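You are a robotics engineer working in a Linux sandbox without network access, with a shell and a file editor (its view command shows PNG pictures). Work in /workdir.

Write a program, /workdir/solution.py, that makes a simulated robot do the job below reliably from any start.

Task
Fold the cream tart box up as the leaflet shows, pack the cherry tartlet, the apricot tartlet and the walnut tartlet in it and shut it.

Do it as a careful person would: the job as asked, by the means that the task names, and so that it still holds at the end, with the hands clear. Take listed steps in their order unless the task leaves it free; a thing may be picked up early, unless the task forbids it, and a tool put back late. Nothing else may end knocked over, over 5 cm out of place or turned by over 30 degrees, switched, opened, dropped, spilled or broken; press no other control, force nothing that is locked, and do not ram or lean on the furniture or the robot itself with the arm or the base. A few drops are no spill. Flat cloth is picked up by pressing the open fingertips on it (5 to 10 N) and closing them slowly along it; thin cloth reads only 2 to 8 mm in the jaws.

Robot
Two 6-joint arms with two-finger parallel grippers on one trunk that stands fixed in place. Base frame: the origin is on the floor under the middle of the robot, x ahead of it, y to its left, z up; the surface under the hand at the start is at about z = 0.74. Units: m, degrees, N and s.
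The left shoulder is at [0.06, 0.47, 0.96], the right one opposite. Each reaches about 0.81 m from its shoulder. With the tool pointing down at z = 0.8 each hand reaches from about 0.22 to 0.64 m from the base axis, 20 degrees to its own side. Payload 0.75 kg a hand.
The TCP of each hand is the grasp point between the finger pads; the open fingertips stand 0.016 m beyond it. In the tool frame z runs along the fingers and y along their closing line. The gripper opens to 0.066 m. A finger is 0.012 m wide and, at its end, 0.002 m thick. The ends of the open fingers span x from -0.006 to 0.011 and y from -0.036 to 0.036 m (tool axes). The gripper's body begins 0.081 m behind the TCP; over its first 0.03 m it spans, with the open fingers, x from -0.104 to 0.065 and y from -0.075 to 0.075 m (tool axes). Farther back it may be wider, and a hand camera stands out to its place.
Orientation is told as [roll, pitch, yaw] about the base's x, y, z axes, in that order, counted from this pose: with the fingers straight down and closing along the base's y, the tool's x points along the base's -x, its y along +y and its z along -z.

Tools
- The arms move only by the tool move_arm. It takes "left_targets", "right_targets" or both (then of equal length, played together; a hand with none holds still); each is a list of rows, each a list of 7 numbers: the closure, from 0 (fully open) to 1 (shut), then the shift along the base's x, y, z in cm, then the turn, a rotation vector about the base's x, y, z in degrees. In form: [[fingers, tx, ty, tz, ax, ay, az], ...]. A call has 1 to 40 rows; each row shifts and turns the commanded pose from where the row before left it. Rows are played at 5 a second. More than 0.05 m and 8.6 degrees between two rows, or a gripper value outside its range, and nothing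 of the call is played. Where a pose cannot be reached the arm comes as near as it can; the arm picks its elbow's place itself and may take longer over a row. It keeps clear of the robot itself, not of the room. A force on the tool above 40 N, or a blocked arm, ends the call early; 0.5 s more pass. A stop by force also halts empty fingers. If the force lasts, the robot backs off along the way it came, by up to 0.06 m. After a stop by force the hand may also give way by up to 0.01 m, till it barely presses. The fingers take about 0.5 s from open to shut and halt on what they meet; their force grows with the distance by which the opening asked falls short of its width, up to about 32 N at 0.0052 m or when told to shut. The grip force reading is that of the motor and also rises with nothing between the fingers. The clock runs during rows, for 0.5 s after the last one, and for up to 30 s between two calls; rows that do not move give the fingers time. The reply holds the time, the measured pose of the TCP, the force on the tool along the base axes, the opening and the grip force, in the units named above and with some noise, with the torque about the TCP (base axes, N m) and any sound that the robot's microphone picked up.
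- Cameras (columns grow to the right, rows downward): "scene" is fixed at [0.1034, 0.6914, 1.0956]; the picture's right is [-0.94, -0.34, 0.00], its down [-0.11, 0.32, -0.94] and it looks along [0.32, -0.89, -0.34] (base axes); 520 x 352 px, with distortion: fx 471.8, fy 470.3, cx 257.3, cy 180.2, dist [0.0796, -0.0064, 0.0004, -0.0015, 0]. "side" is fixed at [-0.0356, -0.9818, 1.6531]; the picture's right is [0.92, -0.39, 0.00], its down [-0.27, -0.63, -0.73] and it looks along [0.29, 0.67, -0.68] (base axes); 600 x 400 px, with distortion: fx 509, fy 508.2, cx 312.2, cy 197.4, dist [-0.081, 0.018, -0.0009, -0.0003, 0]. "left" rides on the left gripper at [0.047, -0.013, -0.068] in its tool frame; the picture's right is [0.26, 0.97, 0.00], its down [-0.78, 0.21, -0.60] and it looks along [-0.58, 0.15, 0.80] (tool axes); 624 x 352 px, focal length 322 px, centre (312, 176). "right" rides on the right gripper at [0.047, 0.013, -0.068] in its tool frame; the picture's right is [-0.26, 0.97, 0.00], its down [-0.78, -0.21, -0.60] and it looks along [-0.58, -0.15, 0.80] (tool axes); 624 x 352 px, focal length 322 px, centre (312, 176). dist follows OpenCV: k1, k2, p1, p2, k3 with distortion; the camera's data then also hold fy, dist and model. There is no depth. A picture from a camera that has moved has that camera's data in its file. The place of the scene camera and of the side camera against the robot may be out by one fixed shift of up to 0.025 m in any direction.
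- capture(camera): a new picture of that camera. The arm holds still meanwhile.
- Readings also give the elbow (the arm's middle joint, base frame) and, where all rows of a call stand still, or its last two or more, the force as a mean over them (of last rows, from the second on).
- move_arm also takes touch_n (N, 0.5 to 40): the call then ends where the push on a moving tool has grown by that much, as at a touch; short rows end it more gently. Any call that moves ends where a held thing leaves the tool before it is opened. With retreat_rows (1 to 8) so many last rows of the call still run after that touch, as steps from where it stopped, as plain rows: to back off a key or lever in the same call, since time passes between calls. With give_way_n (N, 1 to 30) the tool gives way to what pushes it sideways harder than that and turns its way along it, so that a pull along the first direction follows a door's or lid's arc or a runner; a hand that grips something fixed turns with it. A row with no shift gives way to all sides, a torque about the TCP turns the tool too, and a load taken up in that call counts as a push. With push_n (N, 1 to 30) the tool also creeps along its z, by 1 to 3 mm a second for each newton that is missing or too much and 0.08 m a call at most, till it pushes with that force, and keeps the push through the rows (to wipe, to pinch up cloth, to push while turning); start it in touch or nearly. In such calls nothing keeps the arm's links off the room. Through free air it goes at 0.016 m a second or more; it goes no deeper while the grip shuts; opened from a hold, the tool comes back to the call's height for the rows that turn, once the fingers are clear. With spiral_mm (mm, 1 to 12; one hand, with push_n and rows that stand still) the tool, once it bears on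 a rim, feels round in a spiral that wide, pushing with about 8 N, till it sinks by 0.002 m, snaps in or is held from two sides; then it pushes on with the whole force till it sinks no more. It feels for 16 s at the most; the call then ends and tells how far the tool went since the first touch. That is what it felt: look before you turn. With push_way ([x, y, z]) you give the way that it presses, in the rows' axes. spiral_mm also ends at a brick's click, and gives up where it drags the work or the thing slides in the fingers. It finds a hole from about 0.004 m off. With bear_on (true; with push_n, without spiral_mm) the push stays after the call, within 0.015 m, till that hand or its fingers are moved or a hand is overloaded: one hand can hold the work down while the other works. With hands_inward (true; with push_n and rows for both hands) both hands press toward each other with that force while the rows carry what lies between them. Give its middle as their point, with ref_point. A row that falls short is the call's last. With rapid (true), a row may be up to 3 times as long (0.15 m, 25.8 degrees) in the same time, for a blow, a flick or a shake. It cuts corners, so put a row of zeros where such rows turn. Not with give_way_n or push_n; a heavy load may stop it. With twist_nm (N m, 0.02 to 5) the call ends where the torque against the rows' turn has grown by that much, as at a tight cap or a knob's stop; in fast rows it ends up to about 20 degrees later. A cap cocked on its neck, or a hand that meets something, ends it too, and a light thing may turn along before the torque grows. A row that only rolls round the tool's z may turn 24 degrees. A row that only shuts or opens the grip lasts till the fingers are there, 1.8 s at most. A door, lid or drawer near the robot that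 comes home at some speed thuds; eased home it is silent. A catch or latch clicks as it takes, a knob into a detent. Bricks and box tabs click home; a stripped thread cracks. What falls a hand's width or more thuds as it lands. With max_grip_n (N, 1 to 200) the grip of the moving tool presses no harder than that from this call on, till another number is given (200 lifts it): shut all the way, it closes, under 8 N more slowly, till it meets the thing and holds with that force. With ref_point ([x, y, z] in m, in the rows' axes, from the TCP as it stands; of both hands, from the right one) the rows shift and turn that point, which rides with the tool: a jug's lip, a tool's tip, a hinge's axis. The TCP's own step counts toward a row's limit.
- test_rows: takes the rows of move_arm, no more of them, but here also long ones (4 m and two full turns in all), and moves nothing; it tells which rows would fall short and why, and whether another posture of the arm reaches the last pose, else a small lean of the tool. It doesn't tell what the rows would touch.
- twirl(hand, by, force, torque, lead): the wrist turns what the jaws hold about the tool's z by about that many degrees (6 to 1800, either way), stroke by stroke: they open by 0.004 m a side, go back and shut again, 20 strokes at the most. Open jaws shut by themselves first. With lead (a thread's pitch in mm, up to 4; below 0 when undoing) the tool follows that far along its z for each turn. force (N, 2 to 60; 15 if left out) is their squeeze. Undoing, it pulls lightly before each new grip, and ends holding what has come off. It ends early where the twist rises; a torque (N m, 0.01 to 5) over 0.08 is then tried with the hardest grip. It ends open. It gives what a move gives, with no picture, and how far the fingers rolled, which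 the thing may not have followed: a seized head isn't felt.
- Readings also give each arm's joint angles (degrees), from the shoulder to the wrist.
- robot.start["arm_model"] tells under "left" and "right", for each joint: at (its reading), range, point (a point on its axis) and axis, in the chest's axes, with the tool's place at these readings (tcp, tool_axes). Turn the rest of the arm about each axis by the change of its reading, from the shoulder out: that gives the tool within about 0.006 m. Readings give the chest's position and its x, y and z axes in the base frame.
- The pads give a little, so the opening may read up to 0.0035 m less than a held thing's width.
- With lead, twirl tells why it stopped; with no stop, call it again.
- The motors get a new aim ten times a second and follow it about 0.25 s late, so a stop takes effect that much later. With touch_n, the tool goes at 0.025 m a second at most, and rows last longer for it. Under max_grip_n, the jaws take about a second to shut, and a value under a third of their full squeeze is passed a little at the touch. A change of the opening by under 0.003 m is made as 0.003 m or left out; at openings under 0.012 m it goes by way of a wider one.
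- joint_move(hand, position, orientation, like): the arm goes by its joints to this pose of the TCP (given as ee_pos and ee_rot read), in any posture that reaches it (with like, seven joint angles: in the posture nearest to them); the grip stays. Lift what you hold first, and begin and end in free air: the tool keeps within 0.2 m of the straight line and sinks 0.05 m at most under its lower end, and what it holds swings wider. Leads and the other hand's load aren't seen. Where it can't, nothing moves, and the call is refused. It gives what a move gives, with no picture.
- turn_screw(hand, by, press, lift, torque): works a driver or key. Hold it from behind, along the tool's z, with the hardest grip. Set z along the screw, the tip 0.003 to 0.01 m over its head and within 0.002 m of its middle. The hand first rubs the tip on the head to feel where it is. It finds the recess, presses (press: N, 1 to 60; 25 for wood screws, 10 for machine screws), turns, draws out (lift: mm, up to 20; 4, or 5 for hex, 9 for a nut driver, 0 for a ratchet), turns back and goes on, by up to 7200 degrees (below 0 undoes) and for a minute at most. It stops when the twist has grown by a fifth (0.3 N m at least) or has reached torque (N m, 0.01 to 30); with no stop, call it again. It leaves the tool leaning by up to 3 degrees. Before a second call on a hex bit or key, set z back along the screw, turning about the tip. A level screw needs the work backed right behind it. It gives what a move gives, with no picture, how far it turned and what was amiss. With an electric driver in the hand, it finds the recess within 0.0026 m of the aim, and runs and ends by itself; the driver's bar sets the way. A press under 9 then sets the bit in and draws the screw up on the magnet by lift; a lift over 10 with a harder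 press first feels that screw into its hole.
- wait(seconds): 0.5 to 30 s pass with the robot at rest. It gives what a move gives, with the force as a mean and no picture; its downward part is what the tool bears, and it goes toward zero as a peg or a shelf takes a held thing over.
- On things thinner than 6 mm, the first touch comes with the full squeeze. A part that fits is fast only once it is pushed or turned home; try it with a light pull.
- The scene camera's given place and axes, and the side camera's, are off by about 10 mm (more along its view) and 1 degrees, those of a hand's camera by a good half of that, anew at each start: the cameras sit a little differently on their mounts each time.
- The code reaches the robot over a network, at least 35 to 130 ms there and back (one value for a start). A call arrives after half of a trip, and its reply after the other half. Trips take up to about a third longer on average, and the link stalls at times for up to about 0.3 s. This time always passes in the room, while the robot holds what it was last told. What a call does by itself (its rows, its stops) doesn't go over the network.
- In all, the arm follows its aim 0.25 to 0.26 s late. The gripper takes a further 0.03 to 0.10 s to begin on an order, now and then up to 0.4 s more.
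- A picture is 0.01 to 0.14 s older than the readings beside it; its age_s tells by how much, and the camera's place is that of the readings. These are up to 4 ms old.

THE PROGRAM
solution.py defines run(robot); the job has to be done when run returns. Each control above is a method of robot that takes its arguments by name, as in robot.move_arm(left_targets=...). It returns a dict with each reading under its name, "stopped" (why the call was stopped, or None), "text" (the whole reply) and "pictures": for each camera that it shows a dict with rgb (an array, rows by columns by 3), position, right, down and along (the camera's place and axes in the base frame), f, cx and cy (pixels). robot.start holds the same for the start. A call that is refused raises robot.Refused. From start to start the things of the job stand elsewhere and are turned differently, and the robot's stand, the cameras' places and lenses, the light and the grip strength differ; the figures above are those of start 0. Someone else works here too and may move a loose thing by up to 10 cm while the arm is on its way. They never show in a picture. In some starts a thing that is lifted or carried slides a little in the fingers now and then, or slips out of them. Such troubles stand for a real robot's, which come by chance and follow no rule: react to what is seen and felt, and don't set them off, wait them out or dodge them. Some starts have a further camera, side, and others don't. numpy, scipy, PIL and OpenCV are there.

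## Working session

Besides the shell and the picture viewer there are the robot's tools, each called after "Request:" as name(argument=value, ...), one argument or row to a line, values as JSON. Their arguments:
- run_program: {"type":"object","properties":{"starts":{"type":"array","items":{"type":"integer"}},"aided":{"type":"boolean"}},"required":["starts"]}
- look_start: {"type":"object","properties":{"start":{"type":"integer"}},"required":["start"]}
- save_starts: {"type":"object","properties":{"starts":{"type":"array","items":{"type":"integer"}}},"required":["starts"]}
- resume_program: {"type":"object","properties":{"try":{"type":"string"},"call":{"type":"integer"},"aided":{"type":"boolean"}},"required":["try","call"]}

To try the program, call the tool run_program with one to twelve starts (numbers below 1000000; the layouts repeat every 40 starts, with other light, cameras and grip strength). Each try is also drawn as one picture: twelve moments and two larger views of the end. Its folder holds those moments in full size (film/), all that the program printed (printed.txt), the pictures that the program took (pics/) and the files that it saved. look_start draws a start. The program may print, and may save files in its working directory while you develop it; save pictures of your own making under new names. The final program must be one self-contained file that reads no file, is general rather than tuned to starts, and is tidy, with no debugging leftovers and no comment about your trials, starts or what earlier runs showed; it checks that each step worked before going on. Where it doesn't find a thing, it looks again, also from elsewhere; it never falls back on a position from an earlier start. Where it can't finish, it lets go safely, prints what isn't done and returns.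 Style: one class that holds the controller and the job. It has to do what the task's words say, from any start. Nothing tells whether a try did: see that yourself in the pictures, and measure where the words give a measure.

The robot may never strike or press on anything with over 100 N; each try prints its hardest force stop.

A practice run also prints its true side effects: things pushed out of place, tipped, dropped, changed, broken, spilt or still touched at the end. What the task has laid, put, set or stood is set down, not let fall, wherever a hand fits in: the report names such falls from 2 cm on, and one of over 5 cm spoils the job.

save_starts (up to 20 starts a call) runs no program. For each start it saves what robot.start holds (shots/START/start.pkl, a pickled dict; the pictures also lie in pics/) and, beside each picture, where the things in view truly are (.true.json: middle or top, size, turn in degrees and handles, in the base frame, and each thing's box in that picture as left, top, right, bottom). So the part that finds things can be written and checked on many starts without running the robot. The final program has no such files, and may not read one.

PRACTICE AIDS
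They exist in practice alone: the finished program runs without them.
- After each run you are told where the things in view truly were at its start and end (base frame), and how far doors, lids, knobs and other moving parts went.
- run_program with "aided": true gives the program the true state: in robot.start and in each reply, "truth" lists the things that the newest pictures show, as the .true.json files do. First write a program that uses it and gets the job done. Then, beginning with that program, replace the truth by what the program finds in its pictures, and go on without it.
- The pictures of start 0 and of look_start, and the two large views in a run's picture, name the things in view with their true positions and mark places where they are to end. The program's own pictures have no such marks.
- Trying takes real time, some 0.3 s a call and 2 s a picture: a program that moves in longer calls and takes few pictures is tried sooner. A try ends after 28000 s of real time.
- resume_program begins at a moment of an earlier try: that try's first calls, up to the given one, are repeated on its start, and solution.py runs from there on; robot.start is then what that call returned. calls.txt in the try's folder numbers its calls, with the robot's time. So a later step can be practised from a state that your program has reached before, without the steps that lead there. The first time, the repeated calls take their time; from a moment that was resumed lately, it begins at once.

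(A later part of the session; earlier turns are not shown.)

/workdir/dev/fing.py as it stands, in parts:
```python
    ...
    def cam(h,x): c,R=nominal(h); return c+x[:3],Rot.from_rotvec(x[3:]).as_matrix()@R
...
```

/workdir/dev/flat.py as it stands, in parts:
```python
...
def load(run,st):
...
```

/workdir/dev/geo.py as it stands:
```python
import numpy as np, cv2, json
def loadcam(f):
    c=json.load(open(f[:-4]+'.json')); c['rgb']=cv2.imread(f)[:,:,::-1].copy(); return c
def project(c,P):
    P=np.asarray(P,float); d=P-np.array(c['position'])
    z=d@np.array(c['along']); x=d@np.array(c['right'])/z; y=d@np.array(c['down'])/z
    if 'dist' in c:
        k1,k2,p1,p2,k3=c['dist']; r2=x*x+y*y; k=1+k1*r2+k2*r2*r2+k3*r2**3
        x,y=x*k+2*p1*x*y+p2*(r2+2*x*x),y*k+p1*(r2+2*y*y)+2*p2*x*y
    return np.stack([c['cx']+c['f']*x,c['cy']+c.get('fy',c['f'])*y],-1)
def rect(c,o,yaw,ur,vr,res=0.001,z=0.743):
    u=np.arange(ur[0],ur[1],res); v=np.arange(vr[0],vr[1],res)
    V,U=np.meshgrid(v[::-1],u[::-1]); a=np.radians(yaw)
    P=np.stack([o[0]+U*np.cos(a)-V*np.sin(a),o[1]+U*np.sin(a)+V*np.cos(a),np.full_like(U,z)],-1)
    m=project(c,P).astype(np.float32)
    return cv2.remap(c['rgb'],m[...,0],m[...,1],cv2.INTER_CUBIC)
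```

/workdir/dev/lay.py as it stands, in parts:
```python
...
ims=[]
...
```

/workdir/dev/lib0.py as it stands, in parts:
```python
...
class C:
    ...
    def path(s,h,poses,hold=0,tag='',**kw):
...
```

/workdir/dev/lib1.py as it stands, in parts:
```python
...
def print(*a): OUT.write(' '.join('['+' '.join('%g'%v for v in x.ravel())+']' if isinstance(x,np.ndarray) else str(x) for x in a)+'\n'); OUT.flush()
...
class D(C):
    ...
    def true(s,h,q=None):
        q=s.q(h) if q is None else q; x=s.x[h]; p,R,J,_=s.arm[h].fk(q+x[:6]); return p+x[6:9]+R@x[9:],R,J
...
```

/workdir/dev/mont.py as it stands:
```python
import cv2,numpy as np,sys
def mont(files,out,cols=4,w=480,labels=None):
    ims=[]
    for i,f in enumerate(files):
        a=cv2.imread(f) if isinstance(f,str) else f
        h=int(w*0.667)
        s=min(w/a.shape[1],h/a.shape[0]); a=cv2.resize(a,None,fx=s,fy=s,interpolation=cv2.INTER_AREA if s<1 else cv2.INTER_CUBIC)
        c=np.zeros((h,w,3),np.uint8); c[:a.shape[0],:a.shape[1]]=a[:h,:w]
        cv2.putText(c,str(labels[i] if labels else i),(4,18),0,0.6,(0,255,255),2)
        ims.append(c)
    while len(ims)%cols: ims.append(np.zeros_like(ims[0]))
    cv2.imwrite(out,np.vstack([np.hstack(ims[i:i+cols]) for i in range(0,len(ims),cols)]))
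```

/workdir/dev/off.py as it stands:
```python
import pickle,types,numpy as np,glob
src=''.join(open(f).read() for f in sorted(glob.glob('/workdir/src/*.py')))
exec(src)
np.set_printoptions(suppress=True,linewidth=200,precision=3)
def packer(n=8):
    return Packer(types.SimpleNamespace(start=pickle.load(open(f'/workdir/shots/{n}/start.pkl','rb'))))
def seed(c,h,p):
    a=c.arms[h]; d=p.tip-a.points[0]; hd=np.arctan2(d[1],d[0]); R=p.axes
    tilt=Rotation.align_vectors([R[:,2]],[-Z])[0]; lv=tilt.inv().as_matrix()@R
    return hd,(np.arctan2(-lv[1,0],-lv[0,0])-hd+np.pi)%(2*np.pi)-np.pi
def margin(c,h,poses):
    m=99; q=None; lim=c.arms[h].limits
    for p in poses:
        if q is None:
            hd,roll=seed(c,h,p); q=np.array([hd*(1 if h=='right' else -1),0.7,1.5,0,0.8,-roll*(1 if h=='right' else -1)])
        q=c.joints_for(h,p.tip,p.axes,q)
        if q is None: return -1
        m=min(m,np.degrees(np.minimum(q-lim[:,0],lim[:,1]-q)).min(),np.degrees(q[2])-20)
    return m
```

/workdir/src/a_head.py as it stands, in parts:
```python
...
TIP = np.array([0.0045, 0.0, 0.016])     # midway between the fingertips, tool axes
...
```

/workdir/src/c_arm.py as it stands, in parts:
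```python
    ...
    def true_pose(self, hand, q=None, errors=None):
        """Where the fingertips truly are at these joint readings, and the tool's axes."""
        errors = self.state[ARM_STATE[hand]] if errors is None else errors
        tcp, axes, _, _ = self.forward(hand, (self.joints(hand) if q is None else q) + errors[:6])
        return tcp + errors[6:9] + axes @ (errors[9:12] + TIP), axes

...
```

View /workdir/v/a.png

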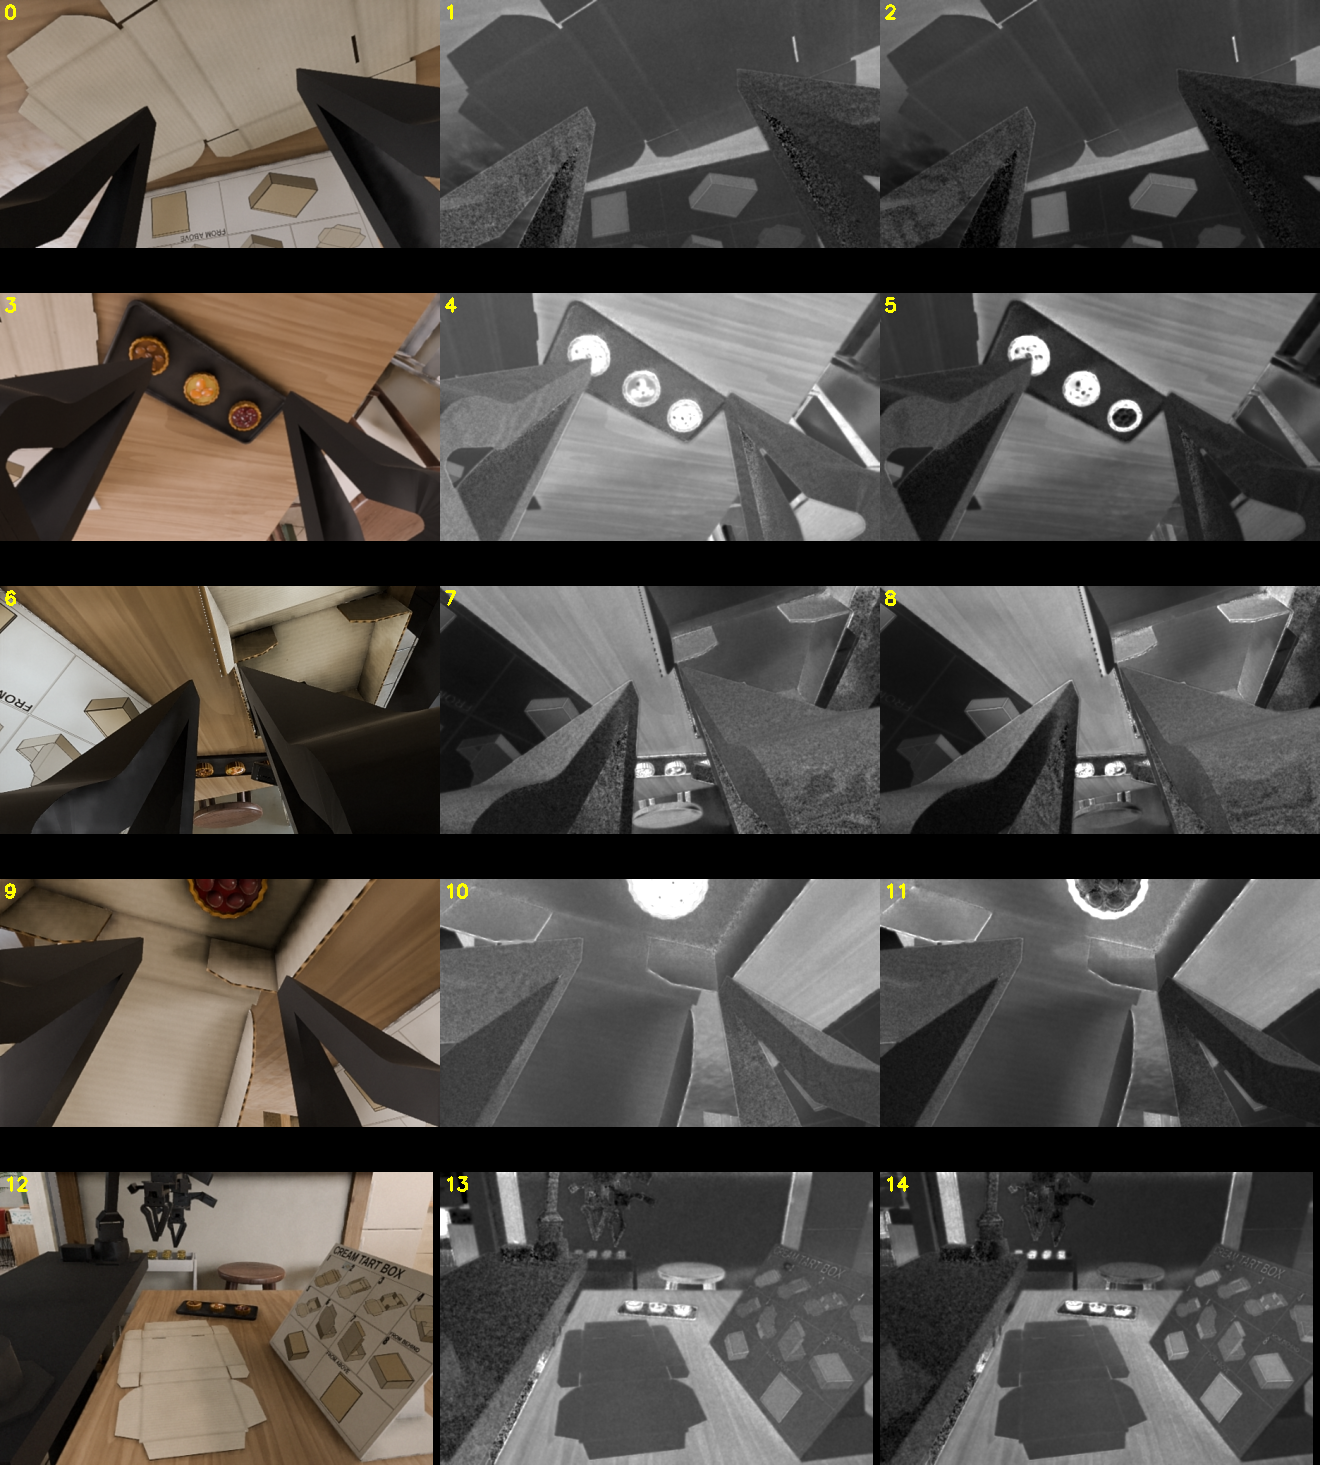

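```bash
cd /workdir; ls runs | grep -v start8 | tr '\n' ' '; python3 - <<'E'
import pickle,glob,json
for f in sorted(glob.glob('runs/*/log.pkl')):
    if 'start8' in f: continue
    try: log=pickle.load(open(f,'rb'))
    except Exception: continue
    A={}
    for e in log:
        if isinstance(e,dict) and 'L' in e:
            for t in e['L'].get('truth',[]):
                if 'now' in t: A.setdefault(t['name'][15:],[]).append(t['now'])
    r={k:(max(v),v[-1]) for k,v in A.items() if max(v)>30}
    if r: print(f,r)
import numpy as np
P=json.load(open('dev/poses.json'))
for s in range(40):
    T={}
    for f in glob.glob(f'shots/{s}/pics/*.true.json'):
        d=json.load(open(f)); d=d if isinstance(d,list) else d.get('things',d)
        for t in d: T[t['name']]=t
    l=T.get('tart box leaflet'); tr=T.get('black baking tray')
    if l:
        a=np.radians(l['yaw']+90); n=np.array([np.cos(a),np.sin(a)]); n*=np.sign(n[0]); c=np.array(l['centre'][:2])-n*l['size'][1]/2; t=np.array([-n[1],n[0]]); e=np.r_[c-0.21*t,c+0.21*t].round(2)
    print(s,np.round(P[str(s)]['c'],2),round(P[str(s)]['yaw']),e if l else None,tr and (tr['centre'][:2],tr['yaw']),end=' | ' if s%2==0 else '\n')
E
```

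```text
004_start19 004_start6 014_start27 014_start6 0 [ 0.33 -0.13] -26 None ([0.402, 0.194], 62.0) | 1 [ 0.4  -0.08] -3 None ([0.457, 0.292], -16.0)
2 [ 0.46 -0.13] -28 None ([0.386, 0.202], 10.0) | 3 [ 0.43 -0.1 ] 15 None None
4 [ 0.34 -0.23] 2 None ([0.449, 0.126], -30.0) | 5 [ 0.37 -0.01] 2 None None
6 [ 0.35 -0.03] -2 None ([0.351, 0.335], 125.0) | 7 [ 0.37 -0.06] 8 None ([0.484, 0.294], 108.0)
8 [ 0.39 -0.06] -11 None ([0.492, 0.242], -110.0) | 9 [ 0.33 -0.18] 6 None ([0.447, 0.188], 158.0)
10 [ 0.29 -0.06] 14 None ([0.362, 0.316], -171.0) | 11 [ 0.36 -0.06] 19 None ([0.268, 0.309], -28.0)
12 [ 0.36 -0.06] -4 None ([0.367, 0.271], -106.0) | 13 [ 0.33 -0.04] -7 None ([0.377, 0.295], 22.0)
14 [ 0.45 -0.24] 2 None ([0.443, 0.107], 159.0) | 15 [ 0.47 -0.16] -13 None ([0.43, 0.114], -93.0)
16 [ 0.35 -0.14] 4 [ 0.52 -0.29  0.55  0.13] ([0.341, 0.202], 43.0) | 17 [ 0.42 -0.07] -14 None ([0.564, 0.233], 55.0)
18 [ 0.34 -0.16] -6 None ([0.433, 0.177], 164.0) | 19 [ 0.34 -0.06] -17 None ([0.413, 0.284], 113.0)
20 [ 0.33 -0.16] -12 [ 0.58 -0.48  0.54 -0.07] ([0.364, 0.136], -115.0) | 21 [ 0.36 -0.15] 7 None ([0.462, 0.133], 77.0)
22 [ 0.46 -0.11] -2 None ([0.39, 0.249], -147.0) | 23 [ 0.34 -0.07] -11 None ([0.4, 0.291], -161.0)
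24 [ 0.35 -0.06] 14 None ([0.312, 0.25], 121.0) | 25 [ 0.32 -0.17] -1 None ([0.42, 0.161], 55.0)
26 [ 0.33 -0.16] -3 [ 0.58 -0.35  0.52  0.07] ([0.301, 0.179], 133.0) | 27 [ 0.47 -0.06] 0 None None
28 [ 0.36 -0.04] -16 None ([0.377, 0.236], 95.0) | 29 [ 0.37 -0.12] -6 None ([0.374, 0.15], -83.0)
30 [ 0.39 -0.19] 0 None ([0.443, 0.154], -19.0) | 31 [ 0.36 -0.04] 16 None ([0.291, 0.302], -12.0)
32 [ 0.42 -0.16] -11 None None | 33 [ 0.33 -0.11] 11 None ([0.382, 0.179], 57.0)
34 [ 0.29 -0.17] -1 None ([0.375, 0.192], 132.0) | 35 [ 0.4  -0.07] 10 None None
36 [ 0.4  -0.14] -10 None ([0.462, 0.192], 61.0) | 37 [ 0.34 -0.17] -10 None ([0.382, 0.215], -177.0)
38 [ 0.34 -0.15] -5 None ([0.31, 0.166], -83.0) | 39 [ 0.35 -0.12] -14 None None
```

```bash
cd /workdir; cat > /tmp/t.py <<'E'
import sys; sys.path.insert(0,'dev')
from off import *
from geo import *
from mont import mont
c=packer(); ims=[]
for run,n,pic,h in(('067',310,'362_side','left'),('069',333,'390_side','left'),('069',333,'390_side','right'),('066',228,'274_side','right'),('066',239,'286_side','right'),('066',217,'262_side','right')):
    c.__dict__.update(pickle.load(open(glob.glob(f'runs/{run}*/state{n}.pkl')[0],'rb'))); cam=loadcam(glob.glob(f'runs/{run}*/pics/{pic}.png')[0])
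    p,R=c.true_pose(h); p=p-R@TIP; m=project(cam,p+R@[0,0,-0.08]).astype(int); k=4
    im=cv2.resize((255*(cam['rgb'][:,:,::-1]/255.)**.6).astype(np.uint8),None,fx=k,fy=k,interpolation=cv2.INTER_CUBIC)
    q=(project(cam,p+np.array([[-104,-75,-81],[65,-75,-81],[65,75,-81],[-104,75,-81]])/1e3@R.T)+.5)*k; cv2.polylines(im,[q.astype(np.int32)],True,(0,0,255),1)
    for a in([4.5,0,16],[0,50,-81],[0,-50,-81],[0,75,-81],[0,-75,-81]): cv2.circle(im,tuple(((project(cam,p+R@a/1e3)+.5)*k).astype(int)),3,(0,255,0),-1)
    im=cv2.copyMakeBorder(im,400,400,400,400,0); ims.append(im[m[1]*k+200:m[1]*k+600,m[0]*k+100:m[0]*k+700])
mont(ims,'v/a.png',3,450)
E
python3 /tmp/t.py
```

```text
(no output)
```

View /workdir/v/a.png

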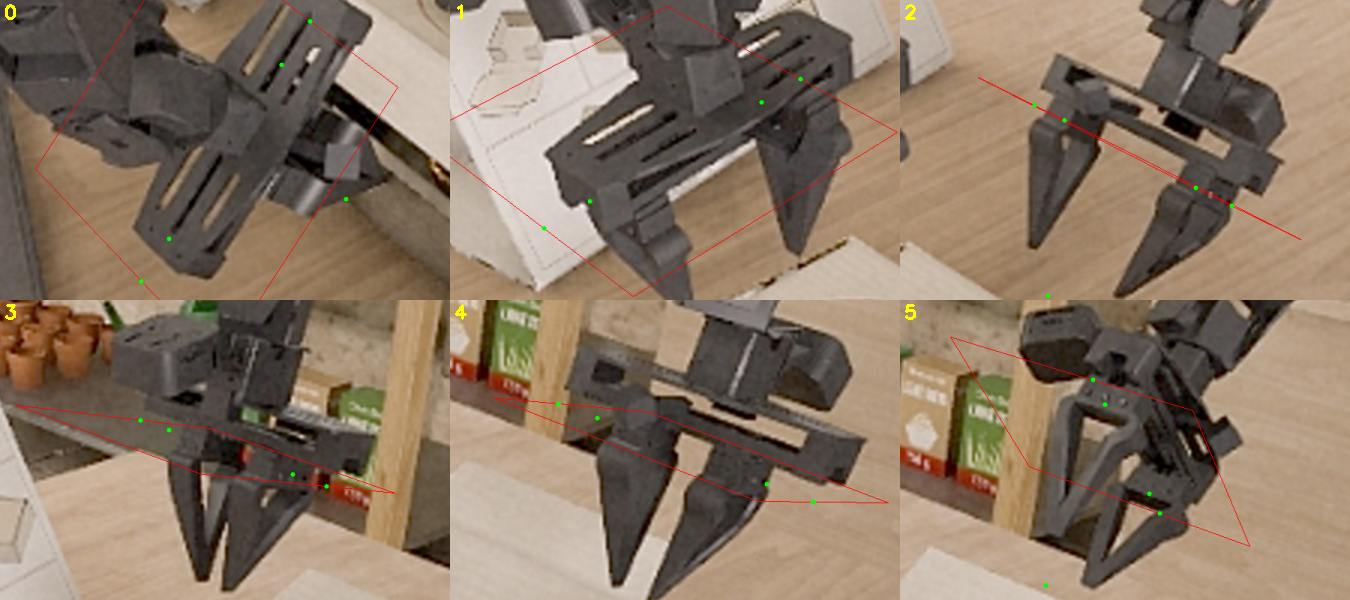

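```bash
cd /workdir && ls -la . src dev | head -150 && wc -l src/*.py dev/*.py
```

```text
.:
total 100
drwxr-xr-x  9 agent agent  4096 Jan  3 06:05 .
drwxr-xr-x 22 root  root   4096 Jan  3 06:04 ..
drwxr-xr-x  2 agent agent  4096 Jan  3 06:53 dev
drwxr-xr-x  2 agent agent  4096 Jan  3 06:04 pics
drwxr-xr-x 73 agent agent  4096 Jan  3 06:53 runs
drwxr-xr-x 42 agent agent  4096 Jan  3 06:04 shots
-rw-r--r--  1 agent agent 61599 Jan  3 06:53 solution.py
drwxr-xr-x  2 agent agent  4096 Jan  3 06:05 src
drwxr-xr-x  3 agent agent  4096 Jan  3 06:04 start0
drwxr-xr-x  2 agent agent  4096 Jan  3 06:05 v

dev:
total 864
drwxr-xr-x 2 agent agent   4096 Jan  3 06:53 .
drwxr-xr-x 9 agent agent   4096 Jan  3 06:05 ..
-rw-r--r-- 1 agent agent    751 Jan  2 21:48 an1.py
-rw-r--r-- 1 agent agent   1727 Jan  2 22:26 an10.py
-rw-r--r-- 1 agent agent   1379 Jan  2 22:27 an11.py
-rw-r--r-- 1 agent agent    645 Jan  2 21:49 an2.py
-rw-r--r-- 1 agent agent    954 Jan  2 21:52 an3.py
-rw-r--r-- 1 agent agent    953 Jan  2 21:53 an4.py
-rw-r--r-- 1 agent agent   1457 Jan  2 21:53 an5.py
-rw-r--r-- 1 agent agent   2611 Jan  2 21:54 an6.py
-rw-r--r-- 1 agent agent   1554 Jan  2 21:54 an7.py
-rw-r--r-- 1 agent agent   2326 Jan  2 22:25 an8.py
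-rw-r--r-- 1 agent agent   1573 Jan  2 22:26 an9.py
-rw-r--r-- 1 agent agent    798 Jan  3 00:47 b2.py
-rw-r--r-- 1 agent agent   1280 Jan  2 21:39 base0.py
-rw-r--r-- 1 agent agent    601 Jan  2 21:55 build.py
-rw-r--r-- 1 agent agent 445323 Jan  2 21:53 calib.pkl
-rw-r--r-- 1 agent agent    579 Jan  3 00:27 e10.py
-rw-r--r-- 1 agent agent   1025 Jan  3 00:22 e11.py
-rw-r--r-- 1 agent agent    645 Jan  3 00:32 e12.py
-rw-r--r-- 1 agent agent    650 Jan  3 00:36 e13.py
-rw-r--r-- 1 agent agent    510 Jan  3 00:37 e14.py
-rw-r--r-- 1 agent agent    420 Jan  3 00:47 e15.py
-rw-r--r-- 1 agent agent   1236 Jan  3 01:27 e16.py
-rw-r--r-- 1 agent agent    513 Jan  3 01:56 e17.py
-rw-r--r-- 1 agent agent    813 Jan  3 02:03 e18.py
-rw-r--r-- 1 agent agent    505 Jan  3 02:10 e19.py
-rw-r--r-- 1 agent agent   1532 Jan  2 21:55 e2.py
-rw-r--r-- 1 agent agent    441 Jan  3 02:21 e20.py
-rw-r--r-- 1 agent agent    625 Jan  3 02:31 e21.py
-rw-r--r-- 1 agent agent   1246 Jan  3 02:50 e22.py
-rw-r--r-- 1 agent agent    956 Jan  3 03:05 e23.py
-rw-r--r-- 1 agent agent   1272 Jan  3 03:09 e24.py
-rw-r--r-- 1 agent agent    299 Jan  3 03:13 e25.py
-rw-r--r-- 1 agent agent   1027 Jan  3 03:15 e26.py
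-rw-r--r-- 1 agent agent    393 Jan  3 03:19 e27.py
-rw-r--r-- 1 agent agent    589 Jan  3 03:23 e28.py
-rw-r--r-- 1 agent agent   1354 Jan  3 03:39 e29.py
-rw-r--r-- 1 agent agent    726 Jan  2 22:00 e3.py
-rw-r--r-- 1 agent agent   1083 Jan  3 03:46 e30.py
-rw-r--r-- 1 agent agent    694 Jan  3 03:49 e31.py
-rw-r--r-- 1 agent agent    916 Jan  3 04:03 e32.py
-rw-r--r-- 1 agent agent    961 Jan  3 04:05 e33.py
-rw-r--r-- 1 agent agent    982 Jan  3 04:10 e34.py
-rw-r--r-- 1 agent agent   1105 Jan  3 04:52 e35.py
-rw-r--r-- 1 agent agent    534 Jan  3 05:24 e36.py
-rw-r--r-- 1 agent agent    378 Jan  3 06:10 e37.py
-rw-r--r-- 1 agent agent    405 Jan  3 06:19 e38.py
-rw-r--r-- 1 agent agent    644 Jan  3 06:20 e39.py
-rw-r--r-- 1 agent agent   1036 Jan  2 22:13 e4.py
-rw-r--r-- 1 agent agent   1144 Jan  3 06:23 e40.py
-rw-r--r-- 1 agent agent   1885 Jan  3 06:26 e41.py
-rw-r--r-- 1 agent agent    892 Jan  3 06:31 e42.py
-rw-r--r-- 1 agent agent   2139 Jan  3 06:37 e43.py
-rw-r--r-- 1 agent agent   1620 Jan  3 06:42 e44.py
-rw-r--r-- 1 agent agent   1486 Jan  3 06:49 e45.py
-rw-r--r-- 1 agent agent   1114 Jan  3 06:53 e46.py
-rw-r--r-- 1 agent agent    594 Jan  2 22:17 e5.py
-rw-r--r-- 1 agent agent    724 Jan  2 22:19 e6.py
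-rw-r--r-- 1 agent agent    854 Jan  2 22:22 e7.py
-rw-r--r-- 1 agent agent   1526 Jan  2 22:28 e8.py
-rw-r--r-- 1 agent agent   1036 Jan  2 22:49 e9.py
-rw-r--r-- 1 agent agent   5275 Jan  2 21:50 fing.py
-rw-r--r-- 1 agent agent   1287 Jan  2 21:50 fing2.py
-rw-r--r-- 1 agent agent   2244 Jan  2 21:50 fing3.py
-rw-r--r-- 1 agent agent   5126 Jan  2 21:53 flat.py
-rw-r--r-- 1 agent agent  83379 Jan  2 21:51 flines.pkl
-rw-r--r-- 1 agent agent    886 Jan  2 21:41 geo.py
-rw-r--r-- 1 agent agent   5153 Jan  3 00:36 h.py
-rw-r--r-- 1 agent agent   2165 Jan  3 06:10 h2.py
-rw-r--r-- 1 agent agent   2020 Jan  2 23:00 lay.py
-rw-r--r-- 1 agent agent    525 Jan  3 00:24 lay2.py
-rw-r--r-- 1 agent agent    337 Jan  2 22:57 leaf.py
-rw-r--r-- 1 agent agent   4441 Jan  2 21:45 lib0.py
-rw-r--r-- 1 agent agent   4657 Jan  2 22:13 lib1.py
-rw-r--r-- 1 agent agent    629 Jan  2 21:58 m.py
-rw-r--r-- 1 agent agent    650 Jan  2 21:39 mont.py
-rwxr-xr-x 1 agent agent     47 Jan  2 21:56 o.sh
-rw-r--r-- 1 agent agent    946 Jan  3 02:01 off.py
-rw-r--r-- 1 agent agent   5425 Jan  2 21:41 poses.json
-rw-r--r-- 1 agent agent    636 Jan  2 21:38 summ.py
-rw-r--r-- 1 agent agent   1098 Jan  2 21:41 truthgeo.py

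src:
total 48
drwxr-xr-x 2 agent agent  4096 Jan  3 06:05 .
drwxr-xr-x 9 agent agent  4096 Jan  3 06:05 ..
-rw-r--r-- 1 agent agent  4229 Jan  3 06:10 a_head.py
-rw-r--r-- 1 agent agent   308 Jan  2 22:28 b_class.py
-rw-r--r-- 1 agent agent 10582 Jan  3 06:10 c_arm.py
-rw-r--r-- 1 agent agent  2159 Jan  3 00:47 d_box.py
-rw-r--r-- 1 agent agent 10146 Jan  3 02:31 f_job.py
    99 src/a_head.py
    15 src/b_class.py
   191 src/c_arm.py
    40 src/d_box.py
   183 src/f_job.py
    16 dev/an1.py
    21 dev/an10.py
    17 dev/an11.py
    13 dev/an2.py
    13 dev/an3.py
    16 dev/an4.py
    15 dev/an5.py
    40 dev/an6.py
    21 dev/an7.py
    35 dev/an8.py
    19 dev/an9.py
    10 dev/b2.py
    21 dev/base0.py
     8 dev/build.py
     9 dev/e10.py
    18 dev/e11.py
    15 dev/e12.py
    11 dev/e13.py
    10 dev/e14.py
     9 dev/e15.py
    17 dev/e16.py
     7 dev/e17.py
    13 dev/e18.py
     9 dev/e19.py
    21 dev/e2.py
    11 dev/e20.py
    10 dev/e21.py
    17 dev/e22.py
    15 dev/e23.py
    20 dev/e24.py
     7 dev/e25.py
    14 dev/e26.py
     7 dev/e27.py
    11 dev/e28.py
    19 dev/e29.py
    15 dev/e3.py
    14 dev/e30.py
     9 dev/e31.py
    11 dev/e32.py
    13 dev/e33.py
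    18 dev/e34.py
    15 dev/e35.py
     7 dev/e36.py
     7 dev/e37.py
     7 dev/e38.py
     8 dev/e39.py
    19 dev/e4.py
    18 dev/e40.py
    30 dev/e41.py
    14 dev/e42.py
    33 dev/e43.py
    23 dev/e44.py
    19 dev/e45.py
    14 dev/e46.py
     9 dev/e5.py
    14 dev/e6.py
    16 dev/e7.py
    27 dev/e8.py
    14 dev/e9.py
    85 dev/fing.py
    25 dev/fing2.py
    45 dev/fing3.py
    77 dev/flat.py
    16 dev/geo.py
    71 dev/h.py
    29 dev/h2.py
    25 dev/lay.py
     9 dev/lay2.py
     7 dev/leaf.py
    77 dev/lib0.py
    63 dev/lib1.py
     8 dev/m.py
    12 dev/mont.py
    19 dev/off.py
     8 dev/summ.py
    19 dev/truthgeo.py
  2032 total
```

```bash
cd /workdir && cat src/a_head.py src/b_class.py src/c_arm.py
```

```text
"""Fold the cream tart box, pack the three tartlets in it and shut it."""
import re
from types import SimpleNamespace

import cv2
import numpy as np
from scipy.spatial.transform import Rotation

HANDS = ('left', 'right')
X, Y, Z = np.eye(3)
JOINTS = [0, 1, 3, 4, 5, 6]              # the third joint reading is a fixed dummy
OPEN = 0.066
TIP = np.array([0.0045, 0.0, 0.016])     # midway between the fingertips, tool axes

# How far a joint trails its command: friction (rad), and the parts that grow with the
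# gravity torque of one kilogram at the hand (rad per N m); then its stiffness (N m per rad).
FRICTION = np.radians([0.275, 0.06, 0.55, 0.14, 0.177, 0.366])
LOAD_FRICTION = np.radians([0, 0.149, 0, 0, 0, 0])
SAG = np.radians([0, 0.276, 0.139, 0.8, 0.175, 0])
STIFFNESS = np.array([65.0, 265.0, 227.0, 25.0, 45.0, 10.0])

TABLE = 0.740
CARD = 0.003
MM = 0.001


class Failed(Exception):
    """A step that did not work."""


def both_sides(half):
    return half + [(-u, v) for u, v in half[::-1]]


def make_panels():
    """The blank in mm: u points away from the robot, v toward the front wall.

    Each panel has its parent, a point of its crease, its way outward from there, and its outline."""
    panels = {
        'base': (None, (0, 0), (0, 0), both_sides([(97.5, -91.6), (97.5, 91.6)])),
        'front wall': ('base', (0, 91.6), (0, 1), both_sides([(97.7, 91.6), (97.7, 141.6)])),
        'wall top': ('front wall', (0, 141.6), (0, 1), both_sides([(94.2, 141.6), (94.0, 148.5)])),
        'inner wall': ('wall top', (0, 148.5), (0, 1), both_sides(
            [(94.0, 148.5), (92.2, 194.9), (72, 194.9), (71, 197.9), (38, 197.9), (37, 194.9)])),
        'back wall': ('base', (0, -91.6), (0, -1), both_sides([(97.5, -141.6), (97.5, -91.6)])),
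        'lid': ('back wall', (0, -141.6), (0, -1), both_sides([(93.3, -314), (93.3, -141.6)])),
        'flap': ('lid', (0, -314), (0, -1), both_sides([(77, -356.7), (88, -314)]))}
    for side, sign in (('far', 1), ('near', -1)):
        def mirrored(outline):
            return [(sign * u, v) for u, v in outline[::sign]]
        panels[side + ' side'] = ('base', (sign * 97.5, 0), (sign, 0), mirrored(
            [(97.5, -88.4), (147.9, -88.4), (147.9, 88.4), (97.5, 88.4)]))
        panels[side + ' front ear'] = (side + ' side', (sign * 97.5, 88.2), (0, 1), mirrored(
            [(99.8, 88.2), (146, 88.2), (146, 128.5), (136, 147), (99.8, 147)]))
        panels[side + ' back ear'] = (side + ' side', (sign * 97.5, -88.2), (0, -1), mirrored(
            [(100, -145.9), (135.5, -145.9), (146, -126.5), (146, -88.2), (100, -88.2)]))
        panels[side + ' wing'] = ('lid', (sign * 93, -141.6), (sign, 0), mirrored(
            [(93, -307.8), (135, -291.5), (135, -193), (122.6, -170.6), (111.5, -157.5), (101, -149.7), (93, -148)]))
    return {name: SimpleNamespace(parent=parent, crease=np.array([*crease, 1.5]) * MM, out=np.array([*out, 0.0]),
                                  outline=np.array(outline) * MM, index=5 + number)
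            for number, (name, (parent, crease, out, outline)) in enumerate(panels.items())}


PANELS = make_panels()
SET = 0.59                               # the share of a held bend that the card keeps


def turn(axis, degrees):
    """Rotation matrix about an axis."""
    return from_vector(np.radians(degrees) * unit(axis))


def from_vector(vector):
    return Rotation.from_rotvec(vector).as_matrix()


def to_vector(matrix):
    return Rotation.from_matrix(matrix).as_rotvec()


def unit(vector):
    vector = np.asarray(vector, float)
    return vector / np.maximum(np.linalg.norm(vector, axis=-1, keepdims=True), 1e-12)


def tool_axes(roll_pitch_yaw):
    """The tool's axes (columns) for an orientation as the robot tells it."""
    return Rotation.from_euler('xyz', roll_pitch_yaw, degrees=True).as_matrix() @ np.diag([-1.0, 1.0, -1.0])


def hand_axes(back, bracket):
    """Tool axes, given the way from the fingertips to the wrist and the side that the hand camera sees."""
    z = -unit(back)
    x = -unit(bracket - z * (z @ bracket))
    return np.column_stack([x, np.cross(z, x), z])


def polar(radius, degrees):
    return radius * np.array([np.cos(np.radians(degrees)), np.sin(np.radians(degrees))])


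ARM_STATE = {'left': slice(20, 32), 'right': slice(32, 44)}


class Packer:
    """Controller and job."""

    def __init__(self, robot):
        self.robot, self.last = robot, robot.start
        self.state = np.zeros(68)
        self.arms = {}
        for hand in HANDS:
            self.make_arm(hand)

    # ------------------------------------------------------------------ arms

    def make_arm(self, hand):
        model = self.robot.start['arm_model'][hand]
        chest = np.array(self.last['chest position'])
        arm = SimpleNamespace(
            at=np.radians(model['at'])[JOINTS], limits=np.radians(model['range'])[JOINTS],
            points=np.array(model['point'])[JOINTS] + chest, axes=unit(np.array(model['axis'])[JOINTS]),
            tcp=np.array(model['tcp']) + chest, tool=from_vector(to_vector(np.array(model['tool_axes']).T)),
            closure=0.0, aim=None)
        arm.cross = np.cross(np.eye(3)[None], arm.axes[:, None])
        self.arms[hand] = arm
        self.anchor(hand, np.zeros(6))

    def forward(self, hand, q):
        """TCP, tool axes, Jacobian and joint places at these joint angles."""
        arm = self.arms[hand]
        angle = (q - arm.at)[:, None, None]
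        steps = np.eye(3) + np.sin(angle) * arm.cross + (1 - np.cos(angle)) * arm.cross @ arm.cross
        rotation, shift = np.eye(3), np.zeros(3)
        places, axes = np.zeros((6, 3)), np.zeros((6, 3))
        for j in range(6):
            places[j], axes[j] = rotation @ arm.points[j] + shift, rotation @ arm.axes[j]
            rotation = rotation @ steps[j]
            shift = places[j] - rotation @ arm.points[j]
        tcp = rotation @ arm.tcp + shift
        return tcp, rotation @ arm.tool, np.vstack([np.cross(axes, tcp - places).T, axes.T]), places

    def inverse(self, hand, tcp, axes, q):
        """Joint angles near q for a pose, or None."""
        limits = self.arms[hand].limits
        weight = np.array([1, 1, 1, 0.2, 0.2, 0.2])
        for _ in range(30):
            at, at_axes, jacobian, _ = self.forward(hand, q)
            error = np.r_[tcp - at, to_vector(axes @ at_axes.T)] * weight
            if np.linalg.norm(error) < 2e-5:
                return q
            jacobian = jacobian * weight[:, None]
            step = np.linalg.solve(jacobian.T @ jacobian + 1e-6 * np.eye(6), jacobian.T @ error)
            q = np.clip(q + step * min(1.0, 0.5 / np.abs(step).max()), limits[:, 0] + 0.05, limits[:, 1] - 0.05)
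        return None

    def read_pose(self, hand):
        return np.array(self.last[hand + '_ee_pos']), tool_axes(self.last[hand + '_ee_rot'])

    def joints(self, hand):
        return np.radians(self.last[hand + '_joint angles'])[JOINTS]

    def gap(self, hand):
        return self.last[hand + '_finger_gap']

    def true_pose(self, hand, q=None, errors=None):
        """Where the fingertips truly are at these joint readings, and the tool's axes."""
        errors = self.state[ARM_STATE[hand]] if errors is None else errors
        tcp, axes, _, _ = self.forward(hand, (self.joints(hand) if q is None else q) + errors[:6])
        return tcp + errors[6:9] + axes @ (errors[9:12] + TIP), axes

    def joints_for(self, hand, tip, axes, q):
        """The joint readings that truly put the fingertips at a pose, or None."""
        errors = self.state[ARM_STATE[hand]]
        q = self.inverse(hand, tip - errors[6:9] - axes @ (errors[9:12] + TIP), axes, q + errors[:6])
        return None if q is None else q - errors[:6]

    def lead(self, hand, q, going, force=None):
        """How far the joints must be commanded beyond q, going in these directions and exerting this force."""
        tcp, axes, jacobian, places = self.forward(hand, q)
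        gravity = 9.81 * np.cross(jacobian[3:].T, tcp - 0.12 * axes[:, 2] - places)[:, 2]
        lead = SAG * gravity + (FRICTION + LOAD_FRICTION * np.abs(gravity)) * going
        if force is not None:
            lead = lead + jacobian.T @ np.r_[force, np.cross(axes @ TIP, force)] / STIFFNESS
        return lead

    def anchor(self, hand, going):
        """Take the commanded pose to be the one that holds the arm where it is."""
        arm, q = self.arms[hand], self.joints(hand)
        arm.command = self.forward(hand, q + self.lead(hand, q, going))[:2]
        arm.going, arm.aim = going, None
        arm.doubt = np.diag([0.004] * 3 + [0.006] * 3) ** 2

    def learn_command(self, hand, moved):
        """After a move through free air, the joints that moved tell where the command really lies."""
        arm, q = self.arms[hand], self.joints(hand)
        tcp, axes, jacobian, _ = self.forward(hand, q + self.lead(hand, q, arm.going))
        to_joints = np.linalg.pinv(jacobian, 1e-3)[moved]
        surprise = to_joints @ np.r_[tcp - arm.command[0], to_vector(axes @ arm.command[1].T)]
        arm.doubt = arm.doubt + np.diag([0.0005] * 3 + [0.0008] * 3) ** 2
        noise = to_joints @ np.diag([0.0006] * 3 + [0.002] * 3) ** 2 @ to_joints.T + 0.0012 ** 2 * np.eye(len(surprise))
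        gain = arm.doubt @ to_joints.T @ np.linalg.inv(to_joints @ arm.doubt @ to_joints.T + noise)
        fix = gain @ surprise
        arm.doubt = arm.doubt - gain @ to_joints @ arm.doubt
        arm.command = arm.command[0] + fix[:3], from_vector(fix[3:]) @ arm.command[1]

    def call(self, name, **arguments):
        reply = getattr(self.robot, name)(**arguments)
        if 'clock' in reply:
            self.last = reply
        return reply

    def plan(self, hand, way, step):
        """The commanded poses, row by row, for a way of poses, with the lead that the soft joints need."""
        arm = self.arms[hand]
        q = self.joints(hand)
        before = self.here(hand)
        closure, going = arm.closure, arm.going.copy()
        commands, travel, trailing = [], np.zeros(6), np.zeros(6)
        for pose in way:
            swing = to_vector(pose.axes @ before.axes.T)
            count = max(pose.rows, int(np.ceil(max(np.linalg.norm(pose.tip - before.tip) / step,
                                                   np.linalg.norm(swing) / min(4 * step, 0.11)))))
            closure = closure if pose.gap is None else float(np.clip(1 - pose.gap / OPEN, 0, 1))
            for share in np.arange(1, count + 1) / count:
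                q_next = self.joints_for(hand, before.tip + share * (pose.tip - before.tip),
                                         from_vector(share * swing) @ before.axes, q)
                if q_next is None:
                    raise Failed('the %s arm cannot reach there' % hand)
                change = q_next - q
                moving = np.abs(change) > np.radians(0.03)
                travel = np.where(moving & (change * going <= 0), -trailing, travel) + np.abs(change)
                trailing = 0.5 * trailing + np.abs(change)
                going = np.where(moving, np.sign(change), going)
                q = q_next
                force = before.force + share * (pose.force - before.force)
                commands.append((*self.forward(hand, q + self.lead(hand, q, going, force))[:2], closure))
            before = pose
        return SimpleNamespace(commands=commands, going=going, aim=before, moved=travel > np.radians(0.5))

    @staticmethod
    def pose(tip, axes, gap=None, force=(0, 0, 0), rows=1):
        """A pose of the fingertips, with the opening to ask for and the force to exert there."""
        return SimpleNamespace(tip=np.array(tip, float), axes=axes, gap=gap, force=np.array(force, float), rows=rows)

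    def send(self, queue, options):
        """Play as much of a queue of commands (for each row, a command for each hand) as one call takes.

        Returns the reply and how many of the commands were played."""
        rows, done = {hand: [] for hand in queue[0]}, []
        for number, commands in enumerate(queue):
            steps = {hand: np.r_[100 * (tcp - self.arms[hand].command[0]),
                                 np.degrees(to_vector(axes @ self.arms[hand].command[1].T))]
                     for hand, (tcp, axes, _) in commands.items()}
            parts = 1 + int(max(max(np.linalg.norm(step[:3]) / 4.9, np.linalg.norm(step[3:]) / 8.5)
                                for step in steps.values()))
            if len(done) + parts > 40:
                break
            done += [number] * parts
            for hand, (tcp, axes, closure) in commands.items():
                rows[hand] += [[closure, *(steps[hand] / parts).tolist()]] * parts
                self.arms[hand].command, self.arms[hand].closure = (tcp, axes), closure
        reply = self.call('move_arm', **{hand + '_targets': rows[hand] for hand in rows}, **options)
        row = re.search(r'row (\d+)', reply['stopped'] or '')
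        return reply, done[min(int(row[1]), len(done)) - 1] if row else done[-1] + 1

    def move(self, ways, step=0.03, hold=0, free=False, **options):
        """Play a way for one hand or for both, and tell whether it ran to its end. `free`: it ends in free air."""
        plans = {hand: self.plan(hand, way, step) for hand, way in ways.items()}
        length = max(len(plan.commands) for plan in plans.values()) + hold
        queue = [{hand: plan.commands[min(row, len(plan.commands) - 1)] for hand, plan in plans.items()}
                 for row in range(length)]
        while queue:
            reply, played = self.send(queue, options)
            queue = queue[played:]
            if reply['stopped']:
                self.recover([hand for hand in HANDS if hand not in plans])
            if 'out of reach' in reply['text'] or (reply['stopped'] and 'left the tool' not in reply['stopped']):
                for hand in plans:
                    self.arms[hand].aim = None
                    if not reply['stopped']:
                        self.anchor(hand, np.zeros(6))
                return False
        for hand, plan in plans.items():
            self.arms[hand].going, self.arms[hand].aim = plan.going, plan.aim
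            if free and plan.moved.any():
                self.learn_command(hand, plan.moved)
        return True

    def recover(self, resting):
        """A stop sets both hands' commands to where the hands are. Give the resting ones theirs back."""
        wanted = {hand: (*self.arms[hand].command, self.arms[hand].closure) for hand in resting}
        for hand in HANDS:
            self.arms[hand].command = self.read_pose(hand)
            self.arms[hand].doubt = np.diag([0.004] * 3 + [0.006] * 3) ** 2
        if wanted:
            self.send([wanted] * 2, {})

    def settle(self, hand, within=0.0012):
        """Trim the hand onto its aim, in free air."""
        aim = self.arms[hand].aim
        for _ in range(3):
            if aim is None or np.linalg.norm(self.true_pose(hand)[0] - aim.tip) < within:
                break
            self.move({hand: [self.pose(aim.tip, aim.axes, rows=1)]}, hold=1, free=True)
```

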